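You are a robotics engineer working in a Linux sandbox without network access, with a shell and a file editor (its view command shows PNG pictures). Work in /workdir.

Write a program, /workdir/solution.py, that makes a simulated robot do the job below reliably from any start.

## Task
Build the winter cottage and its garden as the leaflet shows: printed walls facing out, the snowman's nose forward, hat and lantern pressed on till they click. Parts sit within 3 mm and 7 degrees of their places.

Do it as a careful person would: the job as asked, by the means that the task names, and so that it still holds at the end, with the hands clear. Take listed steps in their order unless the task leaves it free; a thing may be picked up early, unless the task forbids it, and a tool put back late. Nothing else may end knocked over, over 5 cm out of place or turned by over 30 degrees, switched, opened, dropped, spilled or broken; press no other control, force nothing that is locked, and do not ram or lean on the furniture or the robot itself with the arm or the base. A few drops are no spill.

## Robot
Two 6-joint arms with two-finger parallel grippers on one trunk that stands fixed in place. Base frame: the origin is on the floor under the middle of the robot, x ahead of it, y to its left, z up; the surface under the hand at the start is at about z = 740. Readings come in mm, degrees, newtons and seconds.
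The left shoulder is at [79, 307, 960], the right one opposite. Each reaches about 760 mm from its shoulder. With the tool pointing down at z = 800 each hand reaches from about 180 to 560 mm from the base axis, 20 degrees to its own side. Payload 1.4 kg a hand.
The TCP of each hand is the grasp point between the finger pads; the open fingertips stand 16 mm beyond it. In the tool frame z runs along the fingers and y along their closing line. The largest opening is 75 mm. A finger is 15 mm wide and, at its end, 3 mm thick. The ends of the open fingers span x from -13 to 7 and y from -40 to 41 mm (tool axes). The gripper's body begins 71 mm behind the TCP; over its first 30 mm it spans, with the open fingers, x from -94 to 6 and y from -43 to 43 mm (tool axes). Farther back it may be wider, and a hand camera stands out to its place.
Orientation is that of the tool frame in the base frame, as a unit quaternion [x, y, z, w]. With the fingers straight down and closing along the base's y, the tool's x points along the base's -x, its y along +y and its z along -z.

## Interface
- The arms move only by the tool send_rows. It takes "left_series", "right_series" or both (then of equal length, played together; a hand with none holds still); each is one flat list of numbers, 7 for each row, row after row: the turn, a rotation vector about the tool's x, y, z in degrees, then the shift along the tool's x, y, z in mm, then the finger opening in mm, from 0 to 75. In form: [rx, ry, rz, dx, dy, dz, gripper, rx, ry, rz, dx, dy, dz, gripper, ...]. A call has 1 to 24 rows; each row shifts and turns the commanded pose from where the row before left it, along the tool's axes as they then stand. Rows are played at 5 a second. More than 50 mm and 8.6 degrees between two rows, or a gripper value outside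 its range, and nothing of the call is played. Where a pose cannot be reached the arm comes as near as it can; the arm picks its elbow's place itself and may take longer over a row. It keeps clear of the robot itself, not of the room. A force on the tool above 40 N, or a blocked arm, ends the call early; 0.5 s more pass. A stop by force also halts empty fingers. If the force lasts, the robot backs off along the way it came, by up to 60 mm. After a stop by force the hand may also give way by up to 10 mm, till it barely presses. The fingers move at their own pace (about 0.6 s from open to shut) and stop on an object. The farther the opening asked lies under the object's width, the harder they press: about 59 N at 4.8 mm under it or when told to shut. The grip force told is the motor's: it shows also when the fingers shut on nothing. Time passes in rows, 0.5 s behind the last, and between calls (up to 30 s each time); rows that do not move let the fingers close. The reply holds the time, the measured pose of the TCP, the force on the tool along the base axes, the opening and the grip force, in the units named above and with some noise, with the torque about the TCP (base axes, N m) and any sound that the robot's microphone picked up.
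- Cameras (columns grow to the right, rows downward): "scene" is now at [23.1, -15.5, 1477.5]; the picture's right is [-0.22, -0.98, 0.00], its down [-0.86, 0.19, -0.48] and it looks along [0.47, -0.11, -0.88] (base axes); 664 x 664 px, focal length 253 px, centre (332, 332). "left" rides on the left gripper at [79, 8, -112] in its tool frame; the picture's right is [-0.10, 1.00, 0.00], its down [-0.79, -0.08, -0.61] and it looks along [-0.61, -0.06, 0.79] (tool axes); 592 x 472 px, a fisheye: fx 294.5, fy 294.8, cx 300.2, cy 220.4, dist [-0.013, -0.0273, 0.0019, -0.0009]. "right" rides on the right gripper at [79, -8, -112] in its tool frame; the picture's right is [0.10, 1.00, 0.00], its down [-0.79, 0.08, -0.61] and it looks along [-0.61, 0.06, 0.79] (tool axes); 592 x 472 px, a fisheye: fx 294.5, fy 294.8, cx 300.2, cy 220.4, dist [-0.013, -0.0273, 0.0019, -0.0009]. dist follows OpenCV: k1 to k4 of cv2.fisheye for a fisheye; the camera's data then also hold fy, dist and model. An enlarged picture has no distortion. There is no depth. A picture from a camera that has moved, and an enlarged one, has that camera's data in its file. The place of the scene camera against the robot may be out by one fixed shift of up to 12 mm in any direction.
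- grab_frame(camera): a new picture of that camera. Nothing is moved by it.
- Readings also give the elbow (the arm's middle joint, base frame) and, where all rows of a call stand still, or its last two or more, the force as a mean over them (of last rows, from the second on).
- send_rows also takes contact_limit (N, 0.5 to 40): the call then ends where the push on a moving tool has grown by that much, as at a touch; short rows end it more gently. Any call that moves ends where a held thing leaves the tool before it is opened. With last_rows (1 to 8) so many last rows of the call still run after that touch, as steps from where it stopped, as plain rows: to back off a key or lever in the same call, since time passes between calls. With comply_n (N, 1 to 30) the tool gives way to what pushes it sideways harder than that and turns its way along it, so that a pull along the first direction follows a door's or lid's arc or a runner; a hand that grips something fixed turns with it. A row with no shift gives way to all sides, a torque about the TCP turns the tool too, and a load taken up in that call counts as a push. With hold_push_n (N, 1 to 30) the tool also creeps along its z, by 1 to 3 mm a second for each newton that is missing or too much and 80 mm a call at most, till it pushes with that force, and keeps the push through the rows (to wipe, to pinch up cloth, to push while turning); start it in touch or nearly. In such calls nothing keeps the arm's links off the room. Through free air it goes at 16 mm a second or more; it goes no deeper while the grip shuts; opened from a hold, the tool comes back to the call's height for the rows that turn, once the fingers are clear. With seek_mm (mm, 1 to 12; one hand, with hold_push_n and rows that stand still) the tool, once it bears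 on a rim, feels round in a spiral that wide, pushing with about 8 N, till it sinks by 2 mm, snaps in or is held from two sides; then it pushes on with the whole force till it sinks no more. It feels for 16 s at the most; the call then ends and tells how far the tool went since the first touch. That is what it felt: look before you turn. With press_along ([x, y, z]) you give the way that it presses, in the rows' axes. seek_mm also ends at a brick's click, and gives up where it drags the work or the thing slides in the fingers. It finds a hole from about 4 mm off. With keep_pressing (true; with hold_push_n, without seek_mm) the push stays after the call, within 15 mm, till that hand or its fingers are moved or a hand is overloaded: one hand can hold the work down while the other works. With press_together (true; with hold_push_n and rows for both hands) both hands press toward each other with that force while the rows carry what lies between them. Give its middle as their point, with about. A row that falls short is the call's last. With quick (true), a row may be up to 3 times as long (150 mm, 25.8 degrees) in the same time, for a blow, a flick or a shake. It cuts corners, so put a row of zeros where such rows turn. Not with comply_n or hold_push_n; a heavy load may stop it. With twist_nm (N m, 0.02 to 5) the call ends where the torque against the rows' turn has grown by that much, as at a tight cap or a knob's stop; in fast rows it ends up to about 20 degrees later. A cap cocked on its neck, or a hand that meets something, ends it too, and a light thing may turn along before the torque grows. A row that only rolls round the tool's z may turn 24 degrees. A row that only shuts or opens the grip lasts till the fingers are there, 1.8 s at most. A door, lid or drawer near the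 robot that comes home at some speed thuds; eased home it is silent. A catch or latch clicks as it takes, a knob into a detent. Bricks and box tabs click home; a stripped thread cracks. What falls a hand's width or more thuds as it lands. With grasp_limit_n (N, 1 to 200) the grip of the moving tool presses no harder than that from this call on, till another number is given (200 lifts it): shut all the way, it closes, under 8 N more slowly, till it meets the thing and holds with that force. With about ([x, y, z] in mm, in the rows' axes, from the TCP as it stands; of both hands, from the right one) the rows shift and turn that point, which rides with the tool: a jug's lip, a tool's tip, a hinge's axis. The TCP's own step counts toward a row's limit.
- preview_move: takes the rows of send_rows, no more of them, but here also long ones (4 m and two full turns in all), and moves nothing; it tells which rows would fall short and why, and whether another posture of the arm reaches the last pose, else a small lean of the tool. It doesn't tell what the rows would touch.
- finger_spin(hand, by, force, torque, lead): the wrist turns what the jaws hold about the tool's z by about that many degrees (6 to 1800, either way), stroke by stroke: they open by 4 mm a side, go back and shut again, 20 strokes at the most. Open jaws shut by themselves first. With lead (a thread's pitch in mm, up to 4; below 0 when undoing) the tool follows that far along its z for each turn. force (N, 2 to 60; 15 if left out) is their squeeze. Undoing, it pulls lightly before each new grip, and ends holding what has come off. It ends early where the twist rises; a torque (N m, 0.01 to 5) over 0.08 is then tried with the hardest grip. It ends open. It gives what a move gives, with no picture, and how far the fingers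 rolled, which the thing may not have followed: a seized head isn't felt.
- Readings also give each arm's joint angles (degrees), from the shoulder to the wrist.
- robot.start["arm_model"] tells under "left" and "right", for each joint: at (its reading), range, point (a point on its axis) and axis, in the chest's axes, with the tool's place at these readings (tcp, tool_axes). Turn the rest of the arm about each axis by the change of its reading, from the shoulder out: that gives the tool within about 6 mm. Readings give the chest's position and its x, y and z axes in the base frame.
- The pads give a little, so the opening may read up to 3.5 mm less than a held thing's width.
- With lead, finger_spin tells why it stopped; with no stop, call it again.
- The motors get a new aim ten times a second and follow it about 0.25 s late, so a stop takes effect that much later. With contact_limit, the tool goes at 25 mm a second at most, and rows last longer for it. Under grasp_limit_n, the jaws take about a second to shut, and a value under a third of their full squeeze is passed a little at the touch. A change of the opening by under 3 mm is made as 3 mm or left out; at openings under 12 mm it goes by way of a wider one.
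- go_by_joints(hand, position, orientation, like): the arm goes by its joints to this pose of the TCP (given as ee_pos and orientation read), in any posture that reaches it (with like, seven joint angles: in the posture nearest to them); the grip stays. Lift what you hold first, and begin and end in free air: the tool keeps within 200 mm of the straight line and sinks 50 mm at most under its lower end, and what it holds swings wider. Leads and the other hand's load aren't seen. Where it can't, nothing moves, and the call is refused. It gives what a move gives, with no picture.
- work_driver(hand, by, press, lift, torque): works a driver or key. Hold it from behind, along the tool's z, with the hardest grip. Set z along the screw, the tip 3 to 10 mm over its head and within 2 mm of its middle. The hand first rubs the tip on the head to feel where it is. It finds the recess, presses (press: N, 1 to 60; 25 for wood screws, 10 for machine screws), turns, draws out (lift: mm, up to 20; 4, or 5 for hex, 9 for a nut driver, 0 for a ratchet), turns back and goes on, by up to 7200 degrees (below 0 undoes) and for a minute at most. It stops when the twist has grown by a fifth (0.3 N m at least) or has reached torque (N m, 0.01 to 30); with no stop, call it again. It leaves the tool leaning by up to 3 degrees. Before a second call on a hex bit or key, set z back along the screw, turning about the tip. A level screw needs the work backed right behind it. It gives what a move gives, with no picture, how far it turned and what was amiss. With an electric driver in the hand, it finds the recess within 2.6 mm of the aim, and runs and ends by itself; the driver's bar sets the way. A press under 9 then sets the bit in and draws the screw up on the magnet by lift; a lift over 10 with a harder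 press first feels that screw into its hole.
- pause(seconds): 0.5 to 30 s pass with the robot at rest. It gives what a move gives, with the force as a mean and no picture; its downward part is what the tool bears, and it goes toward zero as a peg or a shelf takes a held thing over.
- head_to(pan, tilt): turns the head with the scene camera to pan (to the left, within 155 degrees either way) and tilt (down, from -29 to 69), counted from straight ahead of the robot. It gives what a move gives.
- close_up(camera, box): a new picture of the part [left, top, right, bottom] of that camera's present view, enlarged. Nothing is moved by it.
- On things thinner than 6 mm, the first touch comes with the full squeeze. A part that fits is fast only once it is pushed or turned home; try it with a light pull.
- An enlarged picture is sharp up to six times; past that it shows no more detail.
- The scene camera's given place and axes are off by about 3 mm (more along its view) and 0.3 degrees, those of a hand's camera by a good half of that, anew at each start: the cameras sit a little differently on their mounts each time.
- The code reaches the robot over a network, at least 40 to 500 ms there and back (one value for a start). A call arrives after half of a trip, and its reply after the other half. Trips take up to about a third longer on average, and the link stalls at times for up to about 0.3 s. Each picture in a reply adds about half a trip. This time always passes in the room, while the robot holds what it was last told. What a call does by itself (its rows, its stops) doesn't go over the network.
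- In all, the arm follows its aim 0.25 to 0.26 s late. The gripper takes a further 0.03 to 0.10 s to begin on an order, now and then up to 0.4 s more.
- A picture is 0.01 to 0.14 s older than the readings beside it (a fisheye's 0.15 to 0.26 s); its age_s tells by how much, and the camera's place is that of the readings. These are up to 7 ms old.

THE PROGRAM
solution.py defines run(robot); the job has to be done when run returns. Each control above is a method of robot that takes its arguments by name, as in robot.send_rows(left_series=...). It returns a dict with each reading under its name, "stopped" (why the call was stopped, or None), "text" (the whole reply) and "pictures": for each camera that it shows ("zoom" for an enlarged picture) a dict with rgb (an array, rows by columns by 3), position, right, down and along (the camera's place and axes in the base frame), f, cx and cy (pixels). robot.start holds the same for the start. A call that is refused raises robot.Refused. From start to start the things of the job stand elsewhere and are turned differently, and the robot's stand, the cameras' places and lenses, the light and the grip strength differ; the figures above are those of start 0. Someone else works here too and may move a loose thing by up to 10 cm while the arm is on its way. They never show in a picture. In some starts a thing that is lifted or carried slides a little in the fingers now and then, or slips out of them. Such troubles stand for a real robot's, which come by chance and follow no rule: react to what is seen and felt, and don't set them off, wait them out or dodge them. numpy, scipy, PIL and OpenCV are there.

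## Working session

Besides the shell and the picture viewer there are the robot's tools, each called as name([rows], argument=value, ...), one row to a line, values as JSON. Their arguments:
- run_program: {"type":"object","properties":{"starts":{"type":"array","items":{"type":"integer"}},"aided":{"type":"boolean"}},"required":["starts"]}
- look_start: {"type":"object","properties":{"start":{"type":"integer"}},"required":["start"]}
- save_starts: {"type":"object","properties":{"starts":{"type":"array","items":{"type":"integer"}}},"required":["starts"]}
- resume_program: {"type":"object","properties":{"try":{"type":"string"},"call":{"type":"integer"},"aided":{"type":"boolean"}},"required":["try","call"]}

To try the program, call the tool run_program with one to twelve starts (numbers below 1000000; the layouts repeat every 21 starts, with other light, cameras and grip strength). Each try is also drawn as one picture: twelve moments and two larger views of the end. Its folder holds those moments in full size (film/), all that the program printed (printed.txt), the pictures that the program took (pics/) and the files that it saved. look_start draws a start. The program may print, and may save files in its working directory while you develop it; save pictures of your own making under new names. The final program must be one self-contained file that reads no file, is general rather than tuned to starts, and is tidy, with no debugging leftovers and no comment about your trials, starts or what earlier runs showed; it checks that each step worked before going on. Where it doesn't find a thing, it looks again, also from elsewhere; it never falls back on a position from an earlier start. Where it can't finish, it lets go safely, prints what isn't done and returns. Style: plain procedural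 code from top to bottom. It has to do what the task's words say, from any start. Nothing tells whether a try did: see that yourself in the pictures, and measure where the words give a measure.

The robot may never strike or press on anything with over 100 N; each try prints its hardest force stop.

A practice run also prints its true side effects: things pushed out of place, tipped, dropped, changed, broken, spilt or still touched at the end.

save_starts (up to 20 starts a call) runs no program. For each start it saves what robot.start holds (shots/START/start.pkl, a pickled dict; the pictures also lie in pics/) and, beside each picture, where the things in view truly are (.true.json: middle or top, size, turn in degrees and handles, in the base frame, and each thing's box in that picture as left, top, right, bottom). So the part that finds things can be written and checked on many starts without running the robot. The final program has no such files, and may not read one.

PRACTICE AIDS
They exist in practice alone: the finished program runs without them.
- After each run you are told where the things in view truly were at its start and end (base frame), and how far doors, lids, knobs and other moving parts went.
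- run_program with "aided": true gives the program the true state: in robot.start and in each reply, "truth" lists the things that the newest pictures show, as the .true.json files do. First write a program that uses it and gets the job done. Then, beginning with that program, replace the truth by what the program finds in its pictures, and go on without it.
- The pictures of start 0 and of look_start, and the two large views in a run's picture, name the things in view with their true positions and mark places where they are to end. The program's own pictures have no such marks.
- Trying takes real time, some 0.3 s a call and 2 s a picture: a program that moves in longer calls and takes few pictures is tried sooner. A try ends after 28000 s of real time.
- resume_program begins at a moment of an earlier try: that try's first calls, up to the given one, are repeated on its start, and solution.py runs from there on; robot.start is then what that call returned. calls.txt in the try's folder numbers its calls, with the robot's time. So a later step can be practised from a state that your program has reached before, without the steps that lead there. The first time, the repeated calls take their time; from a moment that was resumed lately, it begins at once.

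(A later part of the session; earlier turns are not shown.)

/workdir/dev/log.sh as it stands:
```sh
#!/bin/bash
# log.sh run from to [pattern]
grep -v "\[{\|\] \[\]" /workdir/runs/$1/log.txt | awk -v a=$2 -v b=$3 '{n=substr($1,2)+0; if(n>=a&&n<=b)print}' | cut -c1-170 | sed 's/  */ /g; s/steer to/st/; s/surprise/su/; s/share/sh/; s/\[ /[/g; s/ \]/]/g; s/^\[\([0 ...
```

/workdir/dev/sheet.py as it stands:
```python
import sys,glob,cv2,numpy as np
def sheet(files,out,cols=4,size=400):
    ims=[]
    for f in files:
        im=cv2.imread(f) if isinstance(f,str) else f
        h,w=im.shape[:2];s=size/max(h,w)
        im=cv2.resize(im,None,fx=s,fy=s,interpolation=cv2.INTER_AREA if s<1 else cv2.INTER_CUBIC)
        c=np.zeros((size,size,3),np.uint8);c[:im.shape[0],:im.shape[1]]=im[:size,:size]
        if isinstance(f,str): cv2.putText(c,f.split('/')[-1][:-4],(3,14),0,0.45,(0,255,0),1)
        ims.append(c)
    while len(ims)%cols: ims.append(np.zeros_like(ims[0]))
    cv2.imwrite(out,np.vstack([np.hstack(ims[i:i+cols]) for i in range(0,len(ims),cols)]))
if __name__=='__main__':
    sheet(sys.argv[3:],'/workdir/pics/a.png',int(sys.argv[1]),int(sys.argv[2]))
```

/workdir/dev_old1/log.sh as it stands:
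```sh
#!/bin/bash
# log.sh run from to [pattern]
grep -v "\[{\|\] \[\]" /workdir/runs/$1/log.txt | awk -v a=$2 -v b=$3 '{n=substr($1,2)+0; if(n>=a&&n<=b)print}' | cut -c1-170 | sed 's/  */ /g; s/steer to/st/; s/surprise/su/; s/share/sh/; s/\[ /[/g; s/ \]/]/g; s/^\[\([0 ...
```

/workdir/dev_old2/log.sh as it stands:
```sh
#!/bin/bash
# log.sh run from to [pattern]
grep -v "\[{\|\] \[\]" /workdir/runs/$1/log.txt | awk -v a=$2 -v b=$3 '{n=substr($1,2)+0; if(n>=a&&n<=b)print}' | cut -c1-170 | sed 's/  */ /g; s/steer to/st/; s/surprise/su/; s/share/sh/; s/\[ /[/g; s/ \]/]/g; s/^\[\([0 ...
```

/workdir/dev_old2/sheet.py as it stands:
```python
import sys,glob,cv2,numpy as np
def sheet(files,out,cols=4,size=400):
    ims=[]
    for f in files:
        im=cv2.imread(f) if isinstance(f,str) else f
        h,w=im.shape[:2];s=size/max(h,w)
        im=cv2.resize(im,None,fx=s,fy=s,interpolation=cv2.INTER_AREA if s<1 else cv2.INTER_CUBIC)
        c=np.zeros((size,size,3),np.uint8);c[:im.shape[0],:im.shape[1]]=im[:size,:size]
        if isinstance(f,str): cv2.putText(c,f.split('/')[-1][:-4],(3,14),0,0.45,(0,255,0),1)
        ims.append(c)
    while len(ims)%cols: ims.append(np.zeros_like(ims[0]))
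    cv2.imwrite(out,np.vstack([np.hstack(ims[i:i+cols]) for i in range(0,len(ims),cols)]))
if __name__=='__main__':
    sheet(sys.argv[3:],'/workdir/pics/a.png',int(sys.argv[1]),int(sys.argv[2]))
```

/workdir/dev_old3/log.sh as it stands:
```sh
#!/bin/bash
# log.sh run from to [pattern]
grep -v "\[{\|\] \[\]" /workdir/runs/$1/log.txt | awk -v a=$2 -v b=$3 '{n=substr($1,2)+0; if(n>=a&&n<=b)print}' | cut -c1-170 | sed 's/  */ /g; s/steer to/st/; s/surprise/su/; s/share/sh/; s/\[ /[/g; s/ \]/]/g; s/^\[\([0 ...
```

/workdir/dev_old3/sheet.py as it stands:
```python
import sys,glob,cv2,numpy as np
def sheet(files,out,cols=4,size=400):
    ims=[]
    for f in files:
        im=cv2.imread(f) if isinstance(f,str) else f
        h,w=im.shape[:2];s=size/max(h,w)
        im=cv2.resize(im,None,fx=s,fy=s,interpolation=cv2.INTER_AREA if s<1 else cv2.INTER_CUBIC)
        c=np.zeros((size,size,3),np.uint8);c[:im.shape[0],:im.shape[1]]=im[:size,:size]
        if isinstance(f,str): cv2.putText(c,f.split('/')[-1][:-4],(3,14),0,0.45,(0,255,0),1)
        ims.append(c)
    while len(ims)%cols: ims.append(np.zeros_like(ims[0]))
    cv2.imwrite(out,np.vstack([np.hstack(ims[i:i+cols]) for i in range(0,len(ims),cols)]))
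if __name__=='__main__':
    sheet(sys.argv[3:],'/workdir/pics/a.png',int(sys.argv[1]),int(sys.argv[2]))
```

```bash
cd /workdir; free -m | head -2; dev/log.sh 028_start35 637 790 | grep -v "^[0-9]* \(inch\|fit base\|vs\)" | cut -c1-150 | head -70; sed -n '/^STEPS/,/^$/p;/^RESTS/,/^$/p' dev/shapes.py dev/survey.py
```

```text
               total        used        free      shared  buff/cache   available
Mem:            3984         348        3657          13         204        3636
637 CHECKPOINT lantern cpu 92 MB 228
637 plan lantern right goal 7.8 [59. 49. 104. 45. 118. -56.]
641 fit lantern sh 0.63 n 76 col 0.66 su 1.4 d [1.4 0.1 -0.1] [0. -0. 0.3]
644 gripped lantern 15.8 36.6
649 fit lamp post sh 0.66 n 72 col 0.00 su 1.3 d [-0.4 0.3 -0.] [-0. -0. -0.]
649 fit held lantern sh 0.86 n 42 col 0.00 su 1.1 d [-0.4 0.3 0.8] [-0.3 0. 0.]
652 fit lamp post sh 0.70 n 56 col 0.00 su 0.6 d [-0.1 -0.1 -0.] [0. -0. 0.]
652 fit held lantern sh 0.82 n 50 col 0.00 su 1.3 d [-0. 0.6 0.8] [-0.2 0.1 0.]
657 dip to [0. 0. 5.5 0. 0.] off [-0.5 0.4 2.7]
658 st [-0.5 0.4 -0.5] off [3. 1.2 2.7] [-3.0, -0.9, 3.6] 15.8
659 st [1.5 0.6 -2.] off [4.6 0.1 1.9] [-3.2, -2.1, 6.4] 15.8
660 st [4.6 0.1 -1.] off [7.5 1. 3.1] [-4.2, -1.4, 2.4] 15.8
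661 st [7.5 1. -1.] off [-11. 2.2 -25.8] [-1.6, -0.4, -3.8] 15.8
662 st [-11. 2.2 -1.] off [-24.9 2.4 -13.] [0.4, -0.1, -2.6] 15.8
663 st [-24.9 2.4 -1.] off [-37.4 2.1 -9.4] [2.6, 2.1, -2.0] 15.8
664 st [-37.4 2.1 11.5] off [-38.3 1.3 12.1] [2.6, 2.0, -1.6] 15.8
667 fit lamp post sh 0.69 n 58 col 0.00 su 0.9 d [0.1 -0.3 -0.] [0. 0. 0.]
667 fit held lantern sh 0.51 n 34 col 0.00 su 2.3 d [-0.3 -0.2 -2.3] [0.3 -0.5 -0.]
667 fit held lantern sh 0.55 n 74 col 0.00 su 3.0 d [-3.2 -1.8 5.1] [-10.2 17.3 0.1]
671 dip to [0. 0. 5.5 0. 0.] off [-1.8 0.6 1.2]
672 st [-1.8 0.6 -0.5] off [-4.8 1.3 -4.4] [-2.5, -1.8, 0.8] 15.8
673 st [-2.4 0.7 -2.] off [-5.1 0.1 -4.2] [-2.1, -2.9, 0.1] 15.8
674 st [-5.1 0.1 -1.] off [-9.2 1.1 -3.1] [1.6, 0.5, -2.6] 15.8
675 st [-9.2 1.1 -1.] off [-14.1 2. -2.6] [3.9, 1.4, 0.4] 15.5
676 st [-14.1 2. -1.] off [-17.5 1.2 -2.2] [5.2, 4.2, -1.9] 15.5
677 st [-17.5 1.2 -1.] off [-31.7 0.2 -10.6] [-0.2, 1.3, -2.9] 15.5
678 st [-31.7 0.2 11.5] off [-32.6 1.3 12.5] [3.6, 2.0, -2.1] 15.5
681 fit lamp post sh 0.68 n 72 col 0.00 su 1.1 d [-0.1 -0.3 -0.1] [0. -0. 0.]
681 fit held lantern sh 0.44 n 32 col 0.00 su 0.8 d [-0.1 0.1 -0.7] [0.2 -0.3 0.]
681 fit held lantern sh 0.57 n 44 col 0.00 su 0.9 d [2. 1.2 1.6] [-1.2 3. -0.]
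684 dip to [0.9 0. 5.5 0. 0.] off [-1.3 0. 0.1]
685 st [-1.3 0. -0.5] off [-6.8 -0.6 -5.] [1.3, -0.4, 1.3] 15.5
686 st [-3.4 -0.3 -2.] off [-14.6 1.6 -11.4] [2.0, 0.8, -1.0] 15.5
687 st [-14.6 1.6 -1.] off [-27.7 0.9 -10.6] [2.9, 1.9, -3.0] 15.5
688 st [-27.7 0.9 -1.] off [-41.6 -0. -11.8] [-2.2, -1.4, -2.5] 15.5
689 TEXT heard: thud, thud
689 st [-41.6 -0. -1.] off [-55. -0.6 -8.9] [-1.3, -0.1, -1.4] 15.5
690 st [-55. -0.6 -1.] off [-159.2 2. -75.1] [3.9, 3.1, 10.6] 15.2
692 st [-159.2 2. 11.5] off [-211.6 0.1 -65.2] [1.8, 2.1, -3.2] 15.5
694 ASTRAY right wanted [29.3 23.3 124.6 -20.6 89.9 0.3] off [-0.6 -2.4 14.7 2.5 0.6 -1.1] 122.9
697 fit lamp post sh 0.64 n 168 col 0.54 su 0.7 d [0.1 -0.3 -0.] [0. 0. 0.]
697 fit held lantern sh 0.37 n 33 col 0.00 su 0.8 d [-0.2 -0.2 -0.7] [0.2 -0.3 -0.]
697 fit held lantern sh 0.45 n 43 col 0.00 su 1.8 d [4.7 1.7 1.6] [2.5 -3.9 -0.]
697 SLID True
698 dip to [-0.9 0. 5.5 0. 0.] off [-75.4 -6.8 7.2]
699 st [-75.4 -6.8 -0.5] off [-83.5 -5.8 -8.4] [-2.8, 0.1, 2.3] 15.5
700 st [-41.7 -2.9 -2.] off [-58.4 0.4 -18.5] [-0.4, -2.2, 1.6] 15.5
701 st [-58.4 0.4 -1.] off [-71.3 1.8 -10.9] [1.3, 0.0, -2.4] 15.5
702 st [-71.3 1.8 -1.] off [-84. -0.8 -8.1] [-1.8, -0.9, -4.1] 15.5
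703 st [-84. -0.8 -1.] off [-199.5 2. -71.1] [0.3, 0.9, 4.5] 15.2
704 st [-199.5 2. -1.] off [-199.3 2.1 -71.1] [1.6, 2.3, 4.5] 15.2
705 STOPPED stopped in row 3 (right hand): the force on the tool passed its limit at 46 N (the readings are from after the stop); the commanded pose i
706 st [-199.3 2.1 11.5] off [-211.3 3.3 -72.7] [0.2, 0.0, -0.9] 15.2
710 fit lamp post sh 0.78 n 48 col 0.00 su 0.6 d [-0.2 0.2 -0.] [-0. -0. -0.]
710 fit held lantern sh 0.57 n 32 col 0.00 su 0.8 d [-0.1 -0.2 -0.7] [0.2 -0.2 -0.]
710 SLID False
713 dip to [0. 0.8 5.5 0. 0.] off [-1.8 1.5 1.1]
714 st [-1.8 1.5 -0.5] off [-6.7 2.2 -4.5] [3.3, 2.8, -1.3] 15.2
715 st [-3.3 1.1 -2.] off [-13.6 -0. -11.3] [0.1, 0.7, 1.8] 15.2
716 st [-13.6 -0. -1.] off [-26.5 2.6 -11.3] [-2.3, -1.1, -2.5] 15.2
717 st [-26.5 2.6 -1.] off [-36.7 1.2 -7.3] [4.0, 1.9, -4.4] 15.2
718 st [-36.7 1.2 -1.] off [-49.4 1. -9.4] [1.3, 0.9, -3.2] 15.2
719 st [-49.4 1. -1.] off [-154.9 5.4 -74.1] [5.0, 2.6, 9.5] 15.2
721 st [-154.9 5.4 11.5] off [-182.9 3.4 -72.3] [3.9, 2.9, 1.3] 15.2
723 ASTRAY right wanted [29.2 23.5 124.4 -20.6 90. 0.2] off [0.3 -2.8 13.9 20.8 0.6 0.1] 190.5
726 fit lamp post sh 0.00 n 0 col 0.00 su 0.0 d [0. 0. 0.] [0. 0. 0.]
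726 fit held lantern sh 0.46 n 37 col 0.00 su 0.8 d [-0.3 -0.2 -0.7] [-0. 0.1 -0.]
726 fit held lantern sh 0.34 n 40 col 0.00 su 3.2 d [6.4 3.7 10.4] [-1.4 2.3 0.1]
727 dip to [0. -0.8 5.5 0. 0.] off [-130.7 1. 12.3]
728 st [-130.7 1. -0.5] off [-135.4 -1.3 -6.5] [-0.2, 2.0, 5.1] 15.2
STEPS = building_steps()

RESTS = {  # the telling colour, the size of its blob, and the ways a part may rest: its turn about x and about y
    "tea light": ("white", 36, [(0, 0), (0, 90), (0, 135)]),
    "roof": ("purple", 90, [(0, 0), (90, 0), (0, 135)]),
    "green tree": ("green", 34, [(0, 0), (0, 99)]), "teal tree": ("teal", 30, [(0, 0), (0, 99)]),
    "gold tree": ("gold", 24, [(0, 0), (0, 102)]),
    "snowman body": ("red", 14, [(0, 0), (0, 77)]), "lamp post": ("black", 18, [(0, 0), (0, 92)]),
    "lantern": ("yellow", 14, [(0, 83), (0, 0)]),
    "snowman head": ("white", 22, [(0, 0), (0, 180), (0, 90), (-90, 0)]),
    "hat": ("black", 18, [(0, 0), (0, 180), (0, 106)]),
    "gate post": ("red", 20, [(0, 90), (0, 0)]), "fence": ("white", 40, [(90, 0), (-90, 0)]),
    "side wall": ("blue", 55, [(-90, 0)]), "door gable": ("blue", 70, [(-90, 0)]),
    "window gable": ("blue", 70, [(-90, 0)])}
LOOSE = ("roof", "green tree", "teal tree", "snowman body", "tea light", "gold tree", "snowman head", "lamp post",
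         "lantern", "hat")
WALLS = ("side wall", "door gable", "window gable")
BALLS = ("snowman head", "snowman body")
ROUND = ("tea light", "green tree", "teal tree", "gold tree", "snowman body", "lamp post", "lantern", "hat")
```

```bash
cd /workdir; ls runs/028_start35/fit_06[3-9]*; ls runs/028_start35/film* | head -20
```

```text
runs/028_start35/fit_0636_lamp_post.jpg
runs/028_start35/fit_0641_lantern.jpg
runs/028_start35/fit_0649_held_lantern.jpg
runs/028_start35/fit_0649_lamp_post.jpg
runs/028_start35/fit_0652_held_lantern.jpg
runs/028_start35/fit_0652_lamp_post.jpg
runs/028_start35/fit_0667_held_lantern.jpg
runs/028_start35/fit_0667_lamp_post.jpg
runs/028_start35/fit_0681_held_lantern.jpg
runs/028_start35/fit_0681_lamp_post.jpg
runs/028_start35/fit_0697_held_lantern.jpg
runs/028_start35/fit_0697_lamp_post.jpg
runs/028_start35/film.png

runs/028_start35/film:
00_0s.png
01_223s.png
02_571s.png
03_1322s.png
04_2475s.png
05_3753s.png
06_4616s.png
07_6292s.png
08_8197s.png
09_10597s.png
10_11748s.png
11_13482s.png
```

```bash
cd /workdir; dev/log.sh 028_start35 641 660 | cut -c1-150 | grep -v "fit base"; R=runs/028_start35; python3 dev/sheet.py 3 420 $R/fit_0649_held_lantern.jpg $R/fit_0652_held_lantern.jpg $R/fit_0667_held_lantern.jpg; sed -n '/^def building_steps/,/^STEPS/p' dev/*.py; grep -n "lantern\|lamp post\|\"hat\"\|snowman" dev/shapes.py
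```

```text
641 fit lantern sh 0.63 n 76 col 0.66 su 1.4 d [1.4 0.1 -0.1] [0. -0. 0.3]
642 inch 1.83 [-1.5 0.1 0.9 -0.2 0.2 0.]
643 inch 1.30 [0.9 0.3 0.8 -0.2 -0.3 -0.] asked [0. 0.28 0. -0.45 0.58 0.25] got [-0.09 0.18 -0.05 -0.46 0.69 0.31]
644 gripped lantern 15.8 36.6
649 fit lamp post sh 0.66 n 72 col 0.00 su 1.3 d [-0.4 0.3 -0.] [-0. -0. -0.]
649 fit held lantern sh 0.86 n 42 col 0.00 su 1.1 d [-0.4 0.3 0.8] [-0.3 0. 0.]
652 fit lamp post sh 0.70 n 56 col 0.00 su 0.6 d [-0.1 -0.1 -0.] [0. -0. 0.]
652 fit held lantern sh 0.82 n 50 col 0.00 su 1.3 d [-0. 0.6 0.8] [-0.2 0.1 0.]
652 inch 1.47 [-0.1 1.4 -0.2 0. 0. 0.]
653 inch 0.62 [0.1 0.5 0.1 -0.2 -0.1 0.2] asked [0. -0.26 0. 0.24 0. -1.56] got [0.05 -0.34 0.01 0.11 -0.01 -1.7]
654 inch 0.66 [0.5 0.4 0.1 -0.1 -0. 0.] asked [0. 0.11 0. 0. 0.46 1.31] got [0.07 0.03 -0. -0.1 0.51 1.4]
655 inch 1.11 [0.9 0.6 0.2 -0.1 -0.1 0.] asked [0. 0. 0. 0.24 0. -0.1] got [0.08 0.05 0.08 -0.31 0.11 -0.2]
656 inch 0.21 [0.1 0.1 0.1 -0.1 -0. 0.] asked [0. 0. 0. 0.42 0. 0.] got [0.06 -0.08 0.05 0.28 0.08 0.01]
657 dip to [0. 0. 5.5 0. 0.] off [-0.5 0.4 2.7]
658 st [-0.5 0.4 -0.5] off [3. 1.2 2.7] [-3.0, -0.9, 3.6] 15.8
659 st [1.5 0.6 -2.] off [4.6 0.1 1.9] [-3.2, -2.1, 6.4] 15.8
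660 st [4.6 0.1 -1.] off [7.5 1. 3.1] [-4.2, -1.4, 2.4] 15.8
def building_steps():
    """The parts in the leaflet's order, each with what it sits on and its pose on that."""
    def slot(name):
        x, y, angle = SLOTS[name]
        return "base", pose(turn("z", angle), (x, y, 0))

    steps = {"tea light": ("base", pose(None, RECESS + (-RECESS_DEPTH,))),
             "door gable": slot("door"), "window gable": slot("back"),
             "side wall 1": slot("right"), "side wall 2": slot("left"), "roof": ("base", pose(None, RECESS + (49.1,)))}
    for name in ("green tree", "teal tree", "gold tree", "snowman body", "lamp post"):
        steps[name] = "base", pose(None, HOLES[name] + (-PEG_DEPTH,))
    for name, on, height in (("lantern", "lamp post", 64.5), ("snowman head", "snowman body", 39.5),
                             ("hat", "snowman body", 56.5)):
        steps[name] = on, pose(None, (0, 0, height))
    for k, place in enumerate(GATE):
        steps["gate post %d" % (k + 1)] = "base", pose(None, place + (-PEG_DEPTH,))
    for k, place in enumerate(("far right", "far left", "front right", "front left")):
        steps["fence %d" % (k + 1)] = slot(place)
    return steps


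STEPS = building_steps()
8:HOLES = {"green tree": (-94, 56), "teal tree": (94, 56), "gold tree": (-78, -16), "lamp post": (-38, -38),
9:         "snowman body": (70, -34)}
150:        "fence": fence_shape(), "roof": roof_shape(), "gate post": gate_post_shape(), "snowman head": head_shape(),
155:        "snowman body": turned_shape([(tube(9, 0, 13), "white"), (ball(14.3, 25.5, 13, 37), "white"),
158:        "lamp post": turned_shape([(tube(9, 0, 13), "black"), ([(5.2, 13), (5.2, 25), (3.3, 30)], "black"),
161:        "hat": turned_shape([(tube(10.5, 0, 1.6), "black"), ([(6.6, 1.6), (7, 13.5)], "black")],
163:        "lantern": turned_shape([(tube(7, 0, 9), "yellow"), ([(7, 9), (7.8, 14)], "yellow"),
191:    for name in ("green tree", "teal tree", "gold tree", "snowman body", "lamp post"):
193:    for name, on, height in (("lantern", "lamp post", 64.5), ("snowman head", "snowman body", 39.5),
194:                             ("hat", "snowman body", 56.5)):
```

View /workdir/pics/a.png

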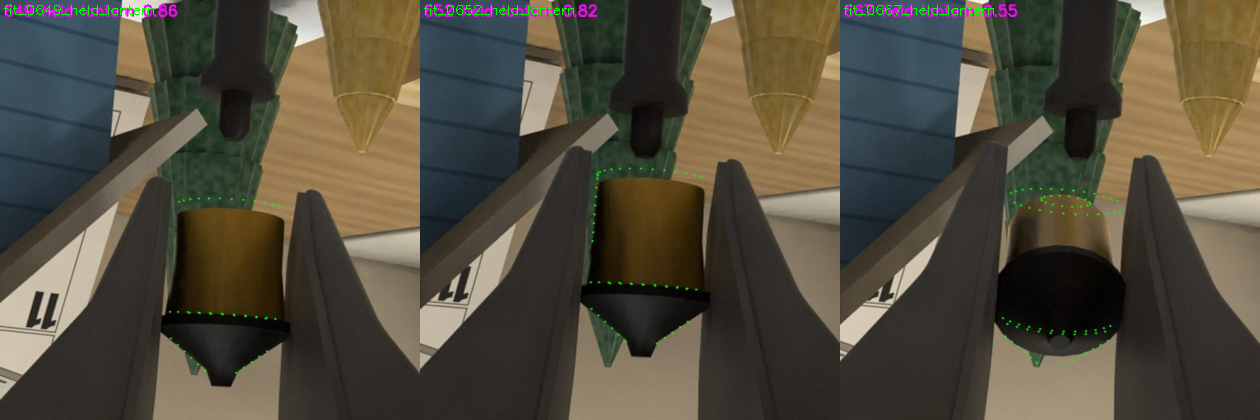

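```bash
cd /workdir; for d in runs/025* runs/028_start{25,27,28,31,40}; do echo == $d; grep -v "fit \|inch\|vs \|\[{\|\] \[\]" $d/log.txt | grep -B5 -A2 "snap" | grep "dip\|steer\|snap" | cut -c1-90 | sed 's/  */ /g; s/steer to \[[^]]*\]/st/; s/dip to \[[^]]*\]/dip/; s/\[ /[/g; s/ \]/]/g; s/^\[\([0-9]*\) [0-9]*s\]//; s/off //; s/\] \[.*/]/; s/TEXT heard: //' | tr '\n' ' ' | sed 's/ dip/\n dip/g'; echo; done
```

```text
== runs/025_start0
 st [0.5 2.2 10.1] 
 dip [-2.1 0.9 1.1]  st [-2. 1.5 0.3]  st [-1.9 1.5 -0.9]  st [-0.7 0.6 1.2]  snap  st [-1.2 3.6 -0.7]  st [2.5 -1. 4.7]  st [-0.1 -1. 10.1] 
 dip [-0.1 -0.2 4.]  st [0.5 -0.4 1.4]  snap  st [0.5 0.2 0.1] 
== runs/025_start13
 st [1.3 -1.5 12.3] 
 dip [0.4 2.2 2.]  st [0.8 -0. 0.3]  st [-0.3 0.9 -1.1]  st [-0.4 1. 0.9]  snap  st [-0.6 1.3 -0.7] 
 dip [-2.1 -0.6 2.6]  st [-0.5 -0.6 1.8]  st [1.1 -1.2 0.7]  snap  st [1.3 -0.2 0.] 
== runs/025_start2

 dip [-2.3 1.1 -0.2]  st [-1.9 2. -0.3]  st [-1.1 0.7 -1.4]  st [-1.5 1.4 0.8]  snap  st [-1.2 2.8 -1.9] 
 dip [-0. -1.5 3.1]  st [-0.6 0. 2.8]  snap  st [-1.5 0.5 0.4] 
== runs/025_start3
 st [-0.9 0.1 10.3] 
 dip [0.1 0. 3.9]  st [1.6 -2.5 1.]  st [0.6 -4. 0.5]  st [-0.9 -4.1 1.4]  snap  st [-1.2 -2. -3.3] 
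 dip [-1.1 -0.6 3.7]  st [-0.5 1.1 1.8]  snap  st [1.3 0.4 -0.2] 
== runs/028_start25

 dip [-0.9 -1.1 0.3]  st [-0.3 -0.7 0.7]  st [2.3 -0.1 -0.4]  st [2.4 2.2 1.4]  snap  st [2.4 1.6 -1.1]  st [1.9 0.6 5.8]  st [2.4 1.5 13.3] 
 dip [-0.7 -0.9 2.3]  st [1.3 -0.6 2.2]  snap  st [0.8 1.5 0.2] 
== runs/028_start27
 st [-0.5 -1.6 11.6] 
 dip [-2. -0.5 0.7]  st [-1.5 1.4 0.5]  st [-0.7 -0.9 -0.5]  st [0.3 -2.3 0.5]  snap  st [-0.2 -2.7 -0.8]  st [6.6 1.7 12.] 
 dip [-0. 0.1 5.]  st [0.4 1.5 2.5]  st [2.6 -0.1 0.8]  snap  st [0.8 0.9 -0.3] 
== runs/028_start28
 st [-0.8 -0.3 -2.2] 
 dip [-1.2 -1.4 0.4]  st [-0.3 -0.8 -0.2]  st [1.8 -1. -1.1]  snap  st [3.8 -0. -0.3] 
 dip [-1.9 -0.1 3.4]  st [0.6 1.2 1.6]  st [1.1 0.1 0.5]  snap  st [1.2 0.6 0.1] 
== runs/028_start31

 dip [-0.7 0.6 2.4]  st [0.1 0.8 -1.6]  st [0.6 -0.6 -2.1]  st [-2.5 0.7 -0.8]  snap  st [-9.8 1. -8.] 
== runs/028_start40
 st [5.7 -1.2 14.5] 
 dip [-1.2 0.8 0.6]  st [-0.8 0.4 -1.1]  st [1.1 -1. -1.3]  st [0.9 -2.6 -0.1]  snap  st [2.6 -3.6 -2.1] 
 dip [-1.2 -0.9 3.1]  st [0.9 -0.8 1.6]  st [1.4 -0.3 -0.3]  snap  st [2. -0.9 -0.4] 
```

```bash
cd /workdir; dev/log.sh 028_start31 211 345 | grep -v "^[0-9]* \(inch\|fit base\|fit holder\|fit rack\|st \|dip\)" | cut -c1-130 | sed 's/np.float64//g' | head -60
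```

```text
211 CHECKPOINT roof cpu 45 MB 233
214 fit door gable sh 0.75 n 250 col 0.72 su 1.7 d [0.4 0.3 -0.4] [0.1 0.3 0.4]
214 vs door gable true-mine [-0.9 -0.3 0.4] tilt 0/0 yaw -90/-89 foot,top [0.4 0.4]
214 check door gable shift 0.6 angle 0.5 [0.3 0.1 0.2 0.1 0.2 0.2]
214 RESULT door gable True
218 fit window gable sh 0.95 n 272 col 0.00 su 1.7 d [2.5 -0.2 0.4] [0.2 3.2 0.1]
218 vs window gable true-mine [0. 0. -0.4] tilt 3/3 yaw 90/90 foot,top [0.6 -0.4]
218 check window gable shift 2.5 angle 3.2 [0. 0.4 0.7 0.4 0. 0.]
224 fit window gable sh 0.90 n 254 col 0.00 su 2.0 d [2.6 -0.1 -0.3] [0.1 3.6 0.1]
224 vs window gable true-mine [-0.1 -0.1 0.3] tilt 3/4 yaw 90/90 foot,top [1.4 0.4]
224 check window gable shift 2.6 angle 3.6 [0. 0.4 0.4 0.3 0.1 0.1]
224 BAD window gable 2
224 ADJUST window gable right 1.4
227 fit window gable sh 0.85 n 253 col 0.00 su 1.0 d [0.1 0.2 -0.] [-0.2 -0.2 -0.]
227 vs window gable true-mine [-0.2 -0.3 0.4] tilt 3/3 yaw 90/90 foot,top [1.4 0.4]
230 gripped window gable 2.2 35.8
236 fit window gable sh 0.78 n 250 col 0.00 su 0.6 d [-0. 0.1 0.3] [-0.1 0. 0.1]
236 vs window gable true-mine [0.5 -0.3 -0.3] tilt 0/0 yaw 90/90 foot,top [-0.2 -0.3]
236 check window gable shift 0.3 angle 0.2 [0. 0.4 0.5 0.2 0.1 0.1]
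236 RESULT window gable True
236 plan roof left goal 1.6 [29. -16. 159. 20. 101. 31.]
242 fit roof sh 0.34 n 233 col 0.27 su 4.3 d [-4.1 0.9 -0.4] [-0.1 0.3 -0.3]
242 vs roof true-mine [-1.2 1.1 1.] tilt 0/0 yaw 3/3 foot,top [0.8 0.4]
242 other roof 0.10 against 0.14 [57. -4. 0.] ((82.96555332018919), (3.0754260775762328), (0.9999999
251 search roof None 0.34 [222.72 220.25 739.97] None
255 fit roof sh 0.85 n 348 col 0.83 su 2.0 d [1.1 1.8 -0.2] [0.1 -0.1 -0.1]
255 vs roof true-mine [1.7 0. 0.7] tilt 0/0 yaw 3/3 foot,top [0.3 0.2]
255 plan roof left goal 1.6 [29. -16. 159. 20. 101. 31.]
258 fit roof sh 0.39 n 250 col 0.24 su 4.4 d [-4.2 1.1 -0.4] [-0. 0.3 -0.1]
258 vs roof true-mine [-1.8 1.3 1.2] tilt 0/0 yaw 3/3 foot,top [1. 0.6]
258 other roof 0.09 against 0.14 [50. -14. 1.] ((56.75059550497471), (3.174886421999941), (0.9999999
267 search roof None 0.19 [222.72 220.24 739.97] None
271 fit roof sh 0.84 n 347 col 0.84 su 1.4 d [-0.1 1.4 -0.2] [0.1 -0. 0.1]
271 vs roof true-mine [1.4 -0.2 0.7] tilt 0/0 yaw 3/3 foot,top [0.3 0.2]
271 plan roof left goal 1.6 [29. -16. 159. 20. 101. 31.]
274 fit roof sh 0.33 n 232 col 0.27 su 4.1 d [-3.9 0.8 -0.4] [-0.1 0.3 -0.3]
274 vs roof true-mine [-1.6 1.4 1.] tilt 0/0 yaw 3/3 foot,top [0.9 0.5]
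274 other roof 0.10 against 0.14 [52. -5. 1.] ((67.43660087253257), (3.1680003108046217), (0.9999999
276 ASTRAY left wanted [-55.6 6.7 100. 70. 90.3 0.] off [-1.2 -0.2 0.8 -0.5 0.3 -0.6] 7.5
278 ASTRAY left wanted [-55.7 6.7 99.9 69.9 90.4 0.] off [-0.9 0.7 -0.2 -0.4 0.1 -0.3] 6.2
286 search roof None 0.25 [222.31 198.97 798.63] None
290 fit roof sh 0.11 n 395 col 0.00 su 0.3 d [0.2 0. -0.] [-0. 0. 1.6]
290 vs roof true-mine [38. 27.6 5.1] tilt 0/133 yaw 3/-8 foot,top [-0.5 -20.]
290 other roof 0.24 against 0.00 [-42. 33. -13.] ((71.70664263095208), (-8.308638217405674), (0.0034
293 fit roof sh 0.14 n 290 col 0.65 su 0.7 d [0.2 0.1 -0.] [0.1 0. 3.7]
293 vs roof true-mine [10.5 18.9 -8.] tilt 0/90 yaw 3/75 foot,top [0.9 -17.7]
293 other roof 0.17 against 0.22 [45. 22. 13.] ((68.98926546122262), (75.40890095644258), (-0.705902
293 plan roof left goal 8.6 [25. 36. 114. 55. 86. 10.]
296 fit roof sh 0.15 n 335 col 0.00 su 0.6 d [-0.3 -0.4 0.] [0. 0. -1.1]
296 vs roof true-mine [22.2 30.7 -8.] tilt 0/90 yaw 3/74 foot,top [0.9 -17.7]
296 other roof 0.15 against 0.00 [59. 20. -46.] ((3.2032128925402588), (74.32971323649261), (0.99999
305 search roof None 0.17 [222.41 199.03 798.9] None
309 fit roof sh 0.11 n 394 col 0.00 su 0.3 d [0. -0.2 0.] [0. 0. 1.5]
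309 vs roof true-mine [37.7 27.6 5.1] tilt 0/134 yaw 3/-10 foot,top [-0.4 -19.5]
309 other roof 0.18 against 0.00 [-14. 30. 1.] ((-127.2214448778431), (-9.579384411614447), (-0.7201
311 search roof [211.78 201.73 740.] 0.14 [222.59 220.22 739.83] None
313 search roof [210. 255.04 740.] 0.13 [222.38 220.27 739.87] None
315 search roof [210. 85.04 740.] 0.23 [278.79 237.89 785.73] None
319 fit roof sh 0.13 n 371 col 0.61 su 0.3 d [0.1 0. -0.] [-0. 0. -1.3]
319 vs roof true-mine [-14.4 -28.2 -8.] tilt 0/90 yaw 3/-123 foot,top [1. -17.5]
```

```bash
cd /workdir; R=runs/028_start31; python3 dev/sheet.py 3 420 $R/fit_0242_roof.jpg $R/fit_0255_roof.jpg $R/fit_0290_roof.jpg; dev/log.sh 028_start31 436 470 | grep -v "^[0-9]* \(inch\|fit base\|fit holder\|fit rack\|st \|dip\)" | cut -c1-130 | sed 's/np.float64//g' | head -20;  dev/log.sh 028_start31 667 698 | grep -v "^[0-9]* \(inch\|fit base\|fit holder\|fit rack\|st \|dip\)" | cut -c1-130 | sed 's/np.float64//g' | head; grep "survey hat\|front" $R/log.txt | cut -c1-200
```

```text
436 CHECKPOINT gold tree cpu 73 MB 233
436 plan gold tree right goal 0.6 [19. 6. 152. 22. 90. 29.]
439 fit gold tree sh 0.12 n 124 col 0.17 su 1.0 d [-0.6 0.8 -0.1] [0. 0. -0.]
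439 vs gold tree true-mine [-12.2 -2.5 -0.4] tilt 0/0 yaw 105/-0 foot,top [0.1 0.1]
439 other gold tree 0.11 against 0.05 [191. -301. 16.] ((149.28761016072792), (-0.009695276814231234), np.floa
448 search gold tree None 0.35 [201.77 -229.91 740.] None
452 fit gold tree sh 0.42 n 166 col 0.67 su 0.4 d [-0.2 0.1 -0.1] [-0. -0.1 -0.]
452 vs gold tree true-mine [0.2 7.2 -0.4] tilt 0/0 yaw 105/-0 foot,top [0.1 0.1]
452 other gold tree 0.32 against 0.42 [4. -3. 16.] ((63.96985580805052), (-0.00761576627453602), (-0
452 plan gold tree right goal 0.6 [15. 4. 154. 22. 90. 35.]
458 fit gold tree sh 0.18 n 121 col 0.13 su 0.7 d [-0.2 0.7 -0.] [0. -0. -0.]
458 vs gold tree true-mine [-7. -0.3 -0.3] tilt 0/0 yaw 105/-0 foot,top [0.2 0.2]
458 other gold tree 0.10 against 0.05 [145. -285. 16.] ((104.6234147416817), (-0.012315681217527045), np.float
467 search gold tree None 0.21 [201.71 -229.89 740.] None
667 CHECKPOINT hat cpu 130 MB 233
667 NO PLAN hat
676 search hat None 0.29 [353.71 21.24 758.02] None
680 fit hat sh 0.21 n 128 col 0.61 su 0.5 d [0.5 0. 0.] [-0. -0. 0.]
680 other hat 0.31 against 0.25 [-1. 0. -0.] ((6.818289201844464e-06), (0.008790752961683522), (0.99
683 fit hat sh 0.18 n 114 col 0.31 su 1.9 d [1.5 -1.4 0.3] [-0.1 -0. 0.]
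683 other hat 0.26 against 0.12 [5. -50. -0.] ((6.289577322976425e-05), (0.005123355576973094), (0.9
689 fit hat sh 0.16 n 114 col 0.26 su 0.2 d [-0.1 0.1 -0.] [0. 0. 0.]
689 other hat 0.22 against 0.10 [-1. -26. 11.] ((-44.986358459992914), (0.004445057070699271), (-0.2
693 search hat [169.39 -346.54 740.] 0.41 [170.43 -345.99 739.93] None
[13 15s] survey hat 0.29 None [ 427. -149.  758.]
[60 145s] front 200.0 band (np.float64(-494.95776723703824), np.float64(338.77442772916083)) [array([12.,  2.,  1.]), array([6., 2., 3.])]
```

View /workdir/pics/a.png

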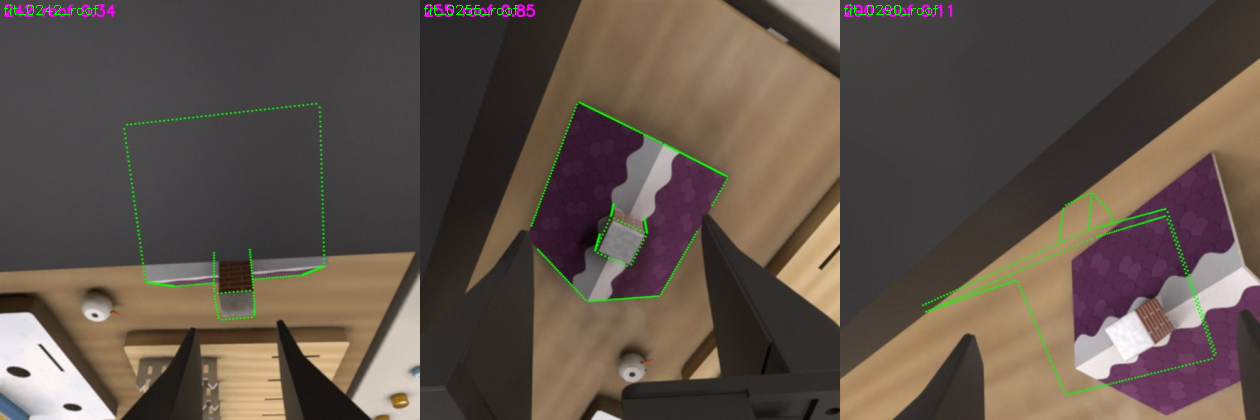

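```bash
cd /workdir; F='grep -v "^[0-9]* \(inch\|fit base\|fit holder\|fit rack\|st \|dip\)"'; f(){ dev/log.sh $1 $2 $3 | grep -v "^[0-9]* \(inch\|fit base\|fit holder\|fit rack\|st \|dip\|vs\)" | cut -c1-110 | sed 's/np.float64//g' | head -$4; echo; }; f 028_start28 298 312 9; f 028_start28 48 90 24; f 028_start40 50 90 22; f 028_start27 60 72 8; f 028_start28 525 545 10; grep -h "survey" runs/028_start{28,40,27}/log.txt | awk '{print $4,$5,$6,$7,$8,$9,$10,$11}' | tr '\n' ';'
```

```text
298 CHECKPOINT green tree cpu 65 MB 215
298 plan green tree right goal 3.2 [14. 11. 146. 32. 93. -16.]
302 fit green tree sh 0.58 n 117 col 0.37 su 2.6 d [-0.6 2.8 0.1] [-0.1 0. -0.]
302 other green tree 0.42 against 0.29 [0. -0. -0.] ((0.0006969950922233541), (-0.00610919
302 plan green tree right goal 3.2 [14. 12. 146. 32. 93. -16.]
305 fit green tree sh 0.64 n 117 col 0.38 su 3.3 d [0.2 3.5 0.2] [0. 0.2 0.]
305 other green tree 0.38 against 0.32 [0. -0. -0.] ((0.00045456272979859817), (0.01582718
305 plan green tree right goal 3.2 [14. 12. 146. 32. 93. -16.]
308 fit green tree sh 0.48 n 113 col 0.39 su 2.3 d [-1.8 1.9 -0.1] [-0.1 -0.1 -0.]

49 fit tea light sh 0.13 n 145 col 0.14 su 0.3 d [-0.4 -0.2 0.] [-0. 0. -1.]
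49 other tea light 0.47 against 0.05 [-55. 307. -26.] ((-8.674850773367448e-05), (175.5962
53 fit tea light sh 0.10 n 61 col 0.11 su 0.1 d [-0.1 -0.1 -0.1] [-0. 0. -0.]
53 other tea light 0.08 against 0.03 [-146. 26. 30.] ((-102.599864635279), (-0.00743613372
61 search tea light None 0.26 [190.64 108.01 739.97] None
65 fit tea light sh 0.77 n 179 col 0.44 su 1.5 d [-0.6 0.4 -0.7] [-0.1 -0.1 -0.]
65 other tea light 0.42 against 0.43 [-0. -0. 0.] ((0.00749543637996786), (-0.012955148003
69 fit snowman head sh 0.54 n 109 col 0.62 su 1.4 d [-1.6 0.9 -0.1] [0. 0.1 -0.4]
69 other snowman head 0.33 against 0.46 [-3. -8. 11.] ((16.662530920271585), (74.081769296
69 front 220.0 band ((-628.40251368317), (376.798604882256)) [array([18., -5., -1.]), arra
70 CHECKPOINT clear cpu 28 MB 215
71 CHECKPOINT tea light cpu 33 MB 215
71 plan tea light left goal 1.0 [45. 23. 134. 26. 86. 45.]
77 fit tea light sh 0.14 n 177 col 0.19 su 0.1 d [0. 0.1 -0.1] [0. -0. 0.]
77 other tea light 0.13 against 0.07 [547. -647. 27.] ((159.01180143792595), (-0.012518658
86 search tea light None 0.11 [241.42 -64.57 765.88] None
89 search tea light [190.89 109.04 740.] 0.35 [190.29 109.31 739.85] None

52 search snowman body None 0.2 [485.97 318.28 756.] None
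55 fit snowman body sh 0.28 n 43 col 0.25 su 1.9 d [2. 0.9 0.1] [0. -0. 0.]
55 other snowman body 0.19 against 0.12 [-11. -2. -0.] ((-0.0011048476267050973), (0.00105
59 search snowman body ((200.0), 0, 740.0) 0.12 [220.99 55.95 748.64] None
61 search snowman body [210. -7.18 740.] 0.13 [224.04 55.47 748.8] None
63 search snowman body [210. 162.82 740.] 0.11 [324.37 5.59 740.] None
66 search snowman body [210. -177.18 740.] 0.18 [338.13 -532.24 740.] None
70 fit snowman body sh 0.21 n 189 col 0.37 su 0.9 d [1.1 0.2 0.] [-0. 0. 0.]
70 other snowman body 0.55 against 0.15 [305. 223. -0.] ((-4.54482499944878e-05), (0.02501
74 fit snowman body sh 0.69 n 199 col 0.75 su 1.0 d [-1.2 -0.5 -0.3] [-0.1 0.1 -0.]
83 search snowman head None 0.19 [763.78 -581.1 750.92] None
86 search snowman head ((200.0), 0, 740.0) 0.57 [220.99 46.74 740.02] None
89 fit snowman head sh 0.71 n 123 col 0.67 su 0.5 d [-0.2 0.2 -0.1] [0. -0. 2.]
89 other snowman head 0.61 against 0.61 [0. -0. 0.] ((-151.19771451954375), (2.88913261824
89 front 200.0 band ((-417.1820810347627), (391.47361071580104)) [array([-10., -4., 4.]), 
90 CHECKPOINT clear cpu 36 MB 203

67 search snowman head None 0.36 [412.86 -157.25 739.99] None
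71 fit snowman head sh 0.64 n 106 col 0.60 su 0.3 d [-0.2 0.2 -0.1] [0. -0. -0.4]
71 other snowman head 0.21 against 0.50 [0. 0. 0.] ((79.4661142494808), (-122.838490063970
71 front 280.0 band ((-297.74856948128576), (473.0344715011762)) [array([3., 1., -3.]), ar
72 CHECKPOINT clear cpu 34 MB 193

525 CHECKPOINT hat cpu 98 MB 215
525 plan hat right goal 2.3 [39. 15. 145. 15. 88. -21.]
529 fit hat sh 0.19 n 114 col 0.28 su 0.1 d [-0.1 0. 0.] [0. -0. -0.]
529 other hat 0.26 against 0.11 [183. 42. 18.] ((-7.5236058048097065e-06), (-0.00052108484
529 NO PLAN hat
538 search hat None 0.64 [218.12 -114.39 739.99] None
542 fit hat sh 0.73 n 128 col 0.59 su 0.7 d [-0.5 0.5 0.1] [0. -0. 0.]
542 plan hat right goal 2.3 [51. 25. 131. 24. 90. -9.]
543 ASTRAY right wanted [51.1 19.1 127.8 33.4 87. -10.7] off [0.1 0.9 -2.4 1.2 0.2 0.6] 10.0

roof 0.64 None [220. 217. 740.]  ;green tree 0.45 None [ 198. -286. 740.];teal tree 0.87 None [ 501. -109. 740.];snowman body 0.61 None [ 505. -437. 740.];tea light 0.21 None [ 683. -583. 758.];gold tree 0.72 None [ 274. -300. 740.];snowman head 0.46 None [ 216. -228. 740.];lamp post 0.67 None [493. -6. 740.] ;lantern 0.47 None [224. -40. 747.]  ;hat 0.64 None [ 228. -179. 740.] ;roof 0.89 None [292. 290. 740.]  ;green tree 0.43 None [ 242. -232. 740.];teal tree 0.93 None [ 616. -197. 740.];snowman body 0.2 None [486. 318. 756.] ;tea light 0.45 None [273. 97. 740.] ;gold tree 0.5 None [ 222. -121. 740.];snowman head 0.19 None [ 764. -581. 751.];lamp post 0.53 None [ 597. -383. 740.];lantern 0.44 None [228. -77. 747.]  ;hat 0.63 None [240. -21. 740.]  ;roof 0.87 None [363. 314. 740.]  ;green tree 0.81 None [629. -25. 740.] ;teal tree 0.89 None [567. -37. 740.] ;snowman body 0.68 None [339. 136. 740.] ;tea light 0.42 None [324. -51. 740.] ;gold tree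 0.85 None [ 395. -216. 740.];snowman head 0.64 None [ 413. -157. 740.];lamp post 0.61 None [ 712. -245. 740.];lantern 0.63 None [443. 433. 747.]  ;hat 0.75 None [423. -28. 740.]  ;
```

```bash
cd /workdir; dev/log.sh 028_start27 353 470 | grep -v "^[0-9]* \(inch\|fit base\|fit holder\|fit rack\)" | cut -c1-110 | sed 's/np.float64//g' | head -40;
```

```text
353 CHECKPOINT teal tree cpu 105 MB 239
353 plan teal tree left goal 4.8 [34. 72. 39. 39. 92. 3.]
359 fit teal tree sh 0.59 n 164 col 0.90 su 1.0 d [0. 0.3 0.4] [0.2 -0.2 0.]
359 vs teal tree true-mine [7.8 3.9 -0.9] tilt 0/0 yaw -124/0 foot,top [-0.4 -0.4]
363 gripped teal tree 23.5 13.3
364 ASTRAY left wanted [34.2 70.8 36.8 42.5 92.7 1.5] off [0. 0.6 0.6 -0.1 0. 0.1] 10.3
366 ASTRAY left wanted [34.2 70.8 36.8 42.5 92.7 1.5] off [-0. -0.1 1.2 -0.6 -0. 0.1] 6.1
371 fit held teal tree sh 0.00 n 0 col 0.00 su 0.0 d [0. 0. 0.] [0. 0. 0.]
371 vs teal tree true-mine [3.5 3.5 -0.7] tilt 1/0 yaw -107/17 foot,top [-0.1 -0.2]
371 fit held teal tree sh 0.00 n 0 col 0.00 su 0.0 d [0. 0. 0.] [0. 0. 0.]
371 vs teal tree true-mine [3.5 3.5 -0.7] tilt 1/0 yaw -107/17 foot,top [-0.1 -0.2]
380 dip to [0. 0. 10. 0. 0.] off [0.7 0.1 9.1]
381 st [0.7 0.1 4.] off [2. -0.5 9.3] [3.8, -1.3, 5.6] 23.5
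381 touch -0.3 trim [0.1 0. -0.3]
382 st [1.8 -0.5 16.] off [0.4 -0.4 14.3] [-3.3, 1.2, -2.7] 23.5
385 fit held teal tree sh 0.00 n 0 col 0.00 su 0.0 d [0. 0. 0.] [0. 0. 0.]
385 vs teal tree true-mine [3.2 3.2 -0.2] tilt 5/5 yaw -106/18 foot,top [-1.1 1.4]
385 fit held teal tree sh 0.00 n 0 col 0.00 su 0.0 d [0. 0. 0.] [0. 0. 0.]
385 vs teal tree true-mine [3.2 3.2 -0.2] tilt 5/5 yaw -106/18 foot,top [-1.1 1.4]
386 dip to [0. -2. 10.9 0. -5.] off [0.1 -1.4 10.6]
386 touch -0.3 trim [0.1 0. -0.5]
387 st [0. 0. 4.] off [0.8 -0.5 9.6] [1.3, 0.3, 6.4] 23.5
388 st [0.8 -0.5 16.] off [-0.7 2.5 13.9] [-6.3, 1.4, -2.5] 23.5
391 fit held teal tree sh 0.00 n 0 col 0.00 su 0.0 d [0. 0. 0.] [0. 0. 0.]
391 vs teal tree true-mine [3.3 2.9 0.2] tilt 6/5 yaw -106/18 foot,top [-0.6 1.8]
391 fit held teal tree sh 0.00 n 0 col 0.00 su 0.0 d [0. 0. 0.] [0. 0. 0.]
391 vs teal tree true-mine [3.3 2.9 0.2] tilt 6/5 yaw -106/18 foot,top [-0.6 1.8]
392 dip to [0. -2. 10.9 0. -5.] off [-1.3 -2. 10.3]
392 touch -0.6 trim [0.2 0. -0.7]
393 st [0. 0. 4.] off [1.4 1.5 9.8] [1.8, -0.1, 5.2] 23.5
394 st [1.4 1.5 16.] off [-0.4 2. 13.4] [-7.0, 1.8, -2.6] 23.5
397 fit held teal tree sh 0.00 n 0 col 0.00 su 0.0 d [0. 0. 0.] [0. 0. 0.]
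397 vs teal tree true-mine [4.2 5.2 0.1] tilt 0/0 yaw -106/17 foot,top [-0.4 -0.4]
397 fit held teal tree sh 0.00 n 0 col 0.00 su 0.0 d [0. 0. 0.] [0. 0. 0.]
397 vs teal tree true-mine [4.2 5.2 0.1] tilt 0/0 yaw -106/17 foot,top [-0.4 -0.4]
401 dip to [0. 0. 10. 0. 0.] off [0.3 0.2 10.5]
402 st [0.3 0.2 4.] off [0.7 -1.2 10.] [1.9, -0.5, 2.8] 23.5
402 touch 0.4 trim [0.2 0. -0.6]
403 st [0.8 -1.3 16.] off [-1.1 -0.4 13.2] [-0.1, 0.6, -3.7] 23.5
406 fit held teal tree sh 0.00 n 0 col 0.00 su 0.0 d [0. 0. 0.] [0. 0. 0.]
```

```bash
cd /workdir; R=runs/028_start27; python3 dev/sheet.py 3 420 $R/fit_0371_held_teal_tree.jpg $R/fit_0359_teal_tree.jpg runs/028_start28/fit_0302_green_tree.jpg; sed -n '/^def visible_marks/,/^def project/p;/^def fit(/,$p' dev/geo.py dev/vis.py | head -150; dev/log.sh 028_start27 360 372 | grep "fit base\|inch"
```

```text
def visible_marks(form, T, eye, screens=()):
    """The edges of a shape at pose T that the eye sees, in the base frame."""
    local = apply(inv(T), eye)
    marks = [form["marks"]]
    if len(form["contour"]):
        r, z, nr, nz = form["contour"].T
        c = (nr * r + nz * (z - local[2])) / np.maximum(nr * np.hypot(local[0], local[1]), 1e-9)
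        ok = np.abs(c) < 0.98
        for sign in (-1, 1):
            a = np.arctan2(local[1], local[0]) + sign * np.arccos(c[ok])
            points = np.stack([r[ok] * np.cos(a), r[ok] * np.sin(a), z[ok]], 1)
            tangents = np.cross(np.stack([nr[ok] * np.cos(a), nr[ok] * np.sin(a), nz[ok]], 1), points - local)
            tangents /= np.linalg.norm(tangents, axis=1, keepdims=True)
            marks.append(np.hstack([points, tangents, 0 * points]))
    marks = np.vstack(marks)
    marks = marks[~hidden(form["solids"], local, marks[:, :3], -0.08)]
    marks = np.hstack([apply(T, marks[:, :3]), marks[:, 3:6] @ T[:3, :3].T, marks[:, 6:] @ T[:3, :3].T])
    return marks[~covered(screens, eye, marks[:, :3])]


# ---------------------------------------------------------------- pictures

def make_view(picture):
    """A picture with its camera: T holds the camera's right, down, along and place."""
    axes = np.array([picture["right"], picture["down"], picture["along"]], float).T
    rgb = np.asarray(picture["rgb"], np.float32)
    return {"T": pose(Rotation.from_matrix(axes).as_matrix(), picture["position"]), "rgb": rgb, "f": picture["f"],
            "fy": picture.get("fy", picture["f"]), "cx": picture["cx"], "cy": picture["cy"],
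            "dist": picture["dist"] if picture.get("model") == "fisheye" else None}


def project(view, points):
def fit(views, find_marks, T, pivot, cov, search=True):
    """Fits edges to pictures, starting at pose T with the covariance cov about the pivot.

    find_marks(view, T) gives the visible edge points. Returns the pose, its covariance and the share of points on edges.
    """
    pivot = np.asarray(pivot, float)
    twist = np.zeros(6)
    if search:
        edges = [picture_edges(view, find_marks(view, T), pivot) for view in views]
        twist = coarse_search(views, edges, cov)
    prior = np.linalg.inv(cov + 1e-12 * np.eye(6))
    for reach in (4, 3, 2.5, 2, 2):
        now = shifted(T, pivot, twist)
        rows, offsets, weights, units = [np.zeros((0, 6))], [[]], [[]], [[]]
        for view in views:
            e = picture_edges(view, find_marks(view, now), pivot + twist[:3])
            if len(e["uv"]) < 5:
                continue
            unit = max(1.0, 0.22 * np.median(e["scale"]))
            offset, strength = nearest_edges(view, e, reach * unit)
            rows.append(np.einsum("ni,nij->nj", e["normal"], e["motion"]) / unit)
            offsets.append(offset / unit)
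            weights.append(strength ** 2 / (strength ** 2 + np.where(e["signed"], 0.05, 0.02) ** 2))
            units.append(np.full(len(offset), min(1.0, 150 / len(offset))))
        rows, offsets, weights, units = np.vstack(rows), np.hstack(offsets), np.hstack(weights), np.hstack(units)
        step = np.zeros(6)
        for _ in range(4):
            left = offsets - rows @ step
            w = units * weights / (1 + (left / (0.25 * reach)) ** 2) ** 2
            info = rows.T @ (w[:, None] * rows) + prior
            step = np.linalg.solve(info, rows.T @ (w * offsets) - prior @ twist)
        twist = twist + step
    share = float(np.mean(weights * (np.abs(offsets - rows @ step) < 1.0))) if len(rows) else 0.0
    return {"T": shifted(T, pivot, twist), "cov": np.linalg.inv(info), "share": share, "count": len(rows),
            "twist": twist, "surprise": float(np.sqrt(twist @ prior @ twist))}


def mosaic(views):
    """Joins enlarged pictures, taken from one place, into one view."""
    f = max(view["f"] for view in views)
    spans = np.array([(np.array([[0, 0], view["rgb"].shape[1::-1]]) - (view["cx"], view["cy"])) * f / view["f"]
                      for view in views])
    low = np.floor(spans[:, 0].min(0))
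    size = tuple(int(n) for n in spans[:, 1].max(0) - low)
    rgb = np.zeros(size[::-1] + (3,), np.float32)
    for view, span in zip(views, spans):
        k = f / view["f"]
        shift = span[0] - low + (k - 1) * PIXEL_CENTRE
        cv2.warpAffine(view["rgb"], np.array([[k, 0, shift[0]], [0, k, shift[1]]]), size, rgb, cv2.INTER_LINEAR,
                       cv2.BORDER_TRANSPARENT)
    return {"T": views[0]["T"], "rgb": rgb, "f": f, "fy": f, "cx": -low[0], "cy": -low[1], "dist": None}
360 inch 1.30 [-0.3 -0.4 -1.2 -0. 0.1 0.1]
361 inch 3.29 [-0.7 0. -3.2 0.2 0. -0.3] asked [0. -0.11 0. 0. 0. -0.55] got [0.04 -0.04 0.53 -0.46 -0.02 -0.8]
362 inch 2.79 [1.2 -0.1 2.5 0.1 -0. 0.] asked [0. -0.3 0. 0. 0.23 0.47] got [-0.04 0.11 -1.47 1.21 0.31 0.5]
371 fit base sh 0.00 n 0 su 0.0 d [0. 0. 0.] [0. 0. 0.]
```

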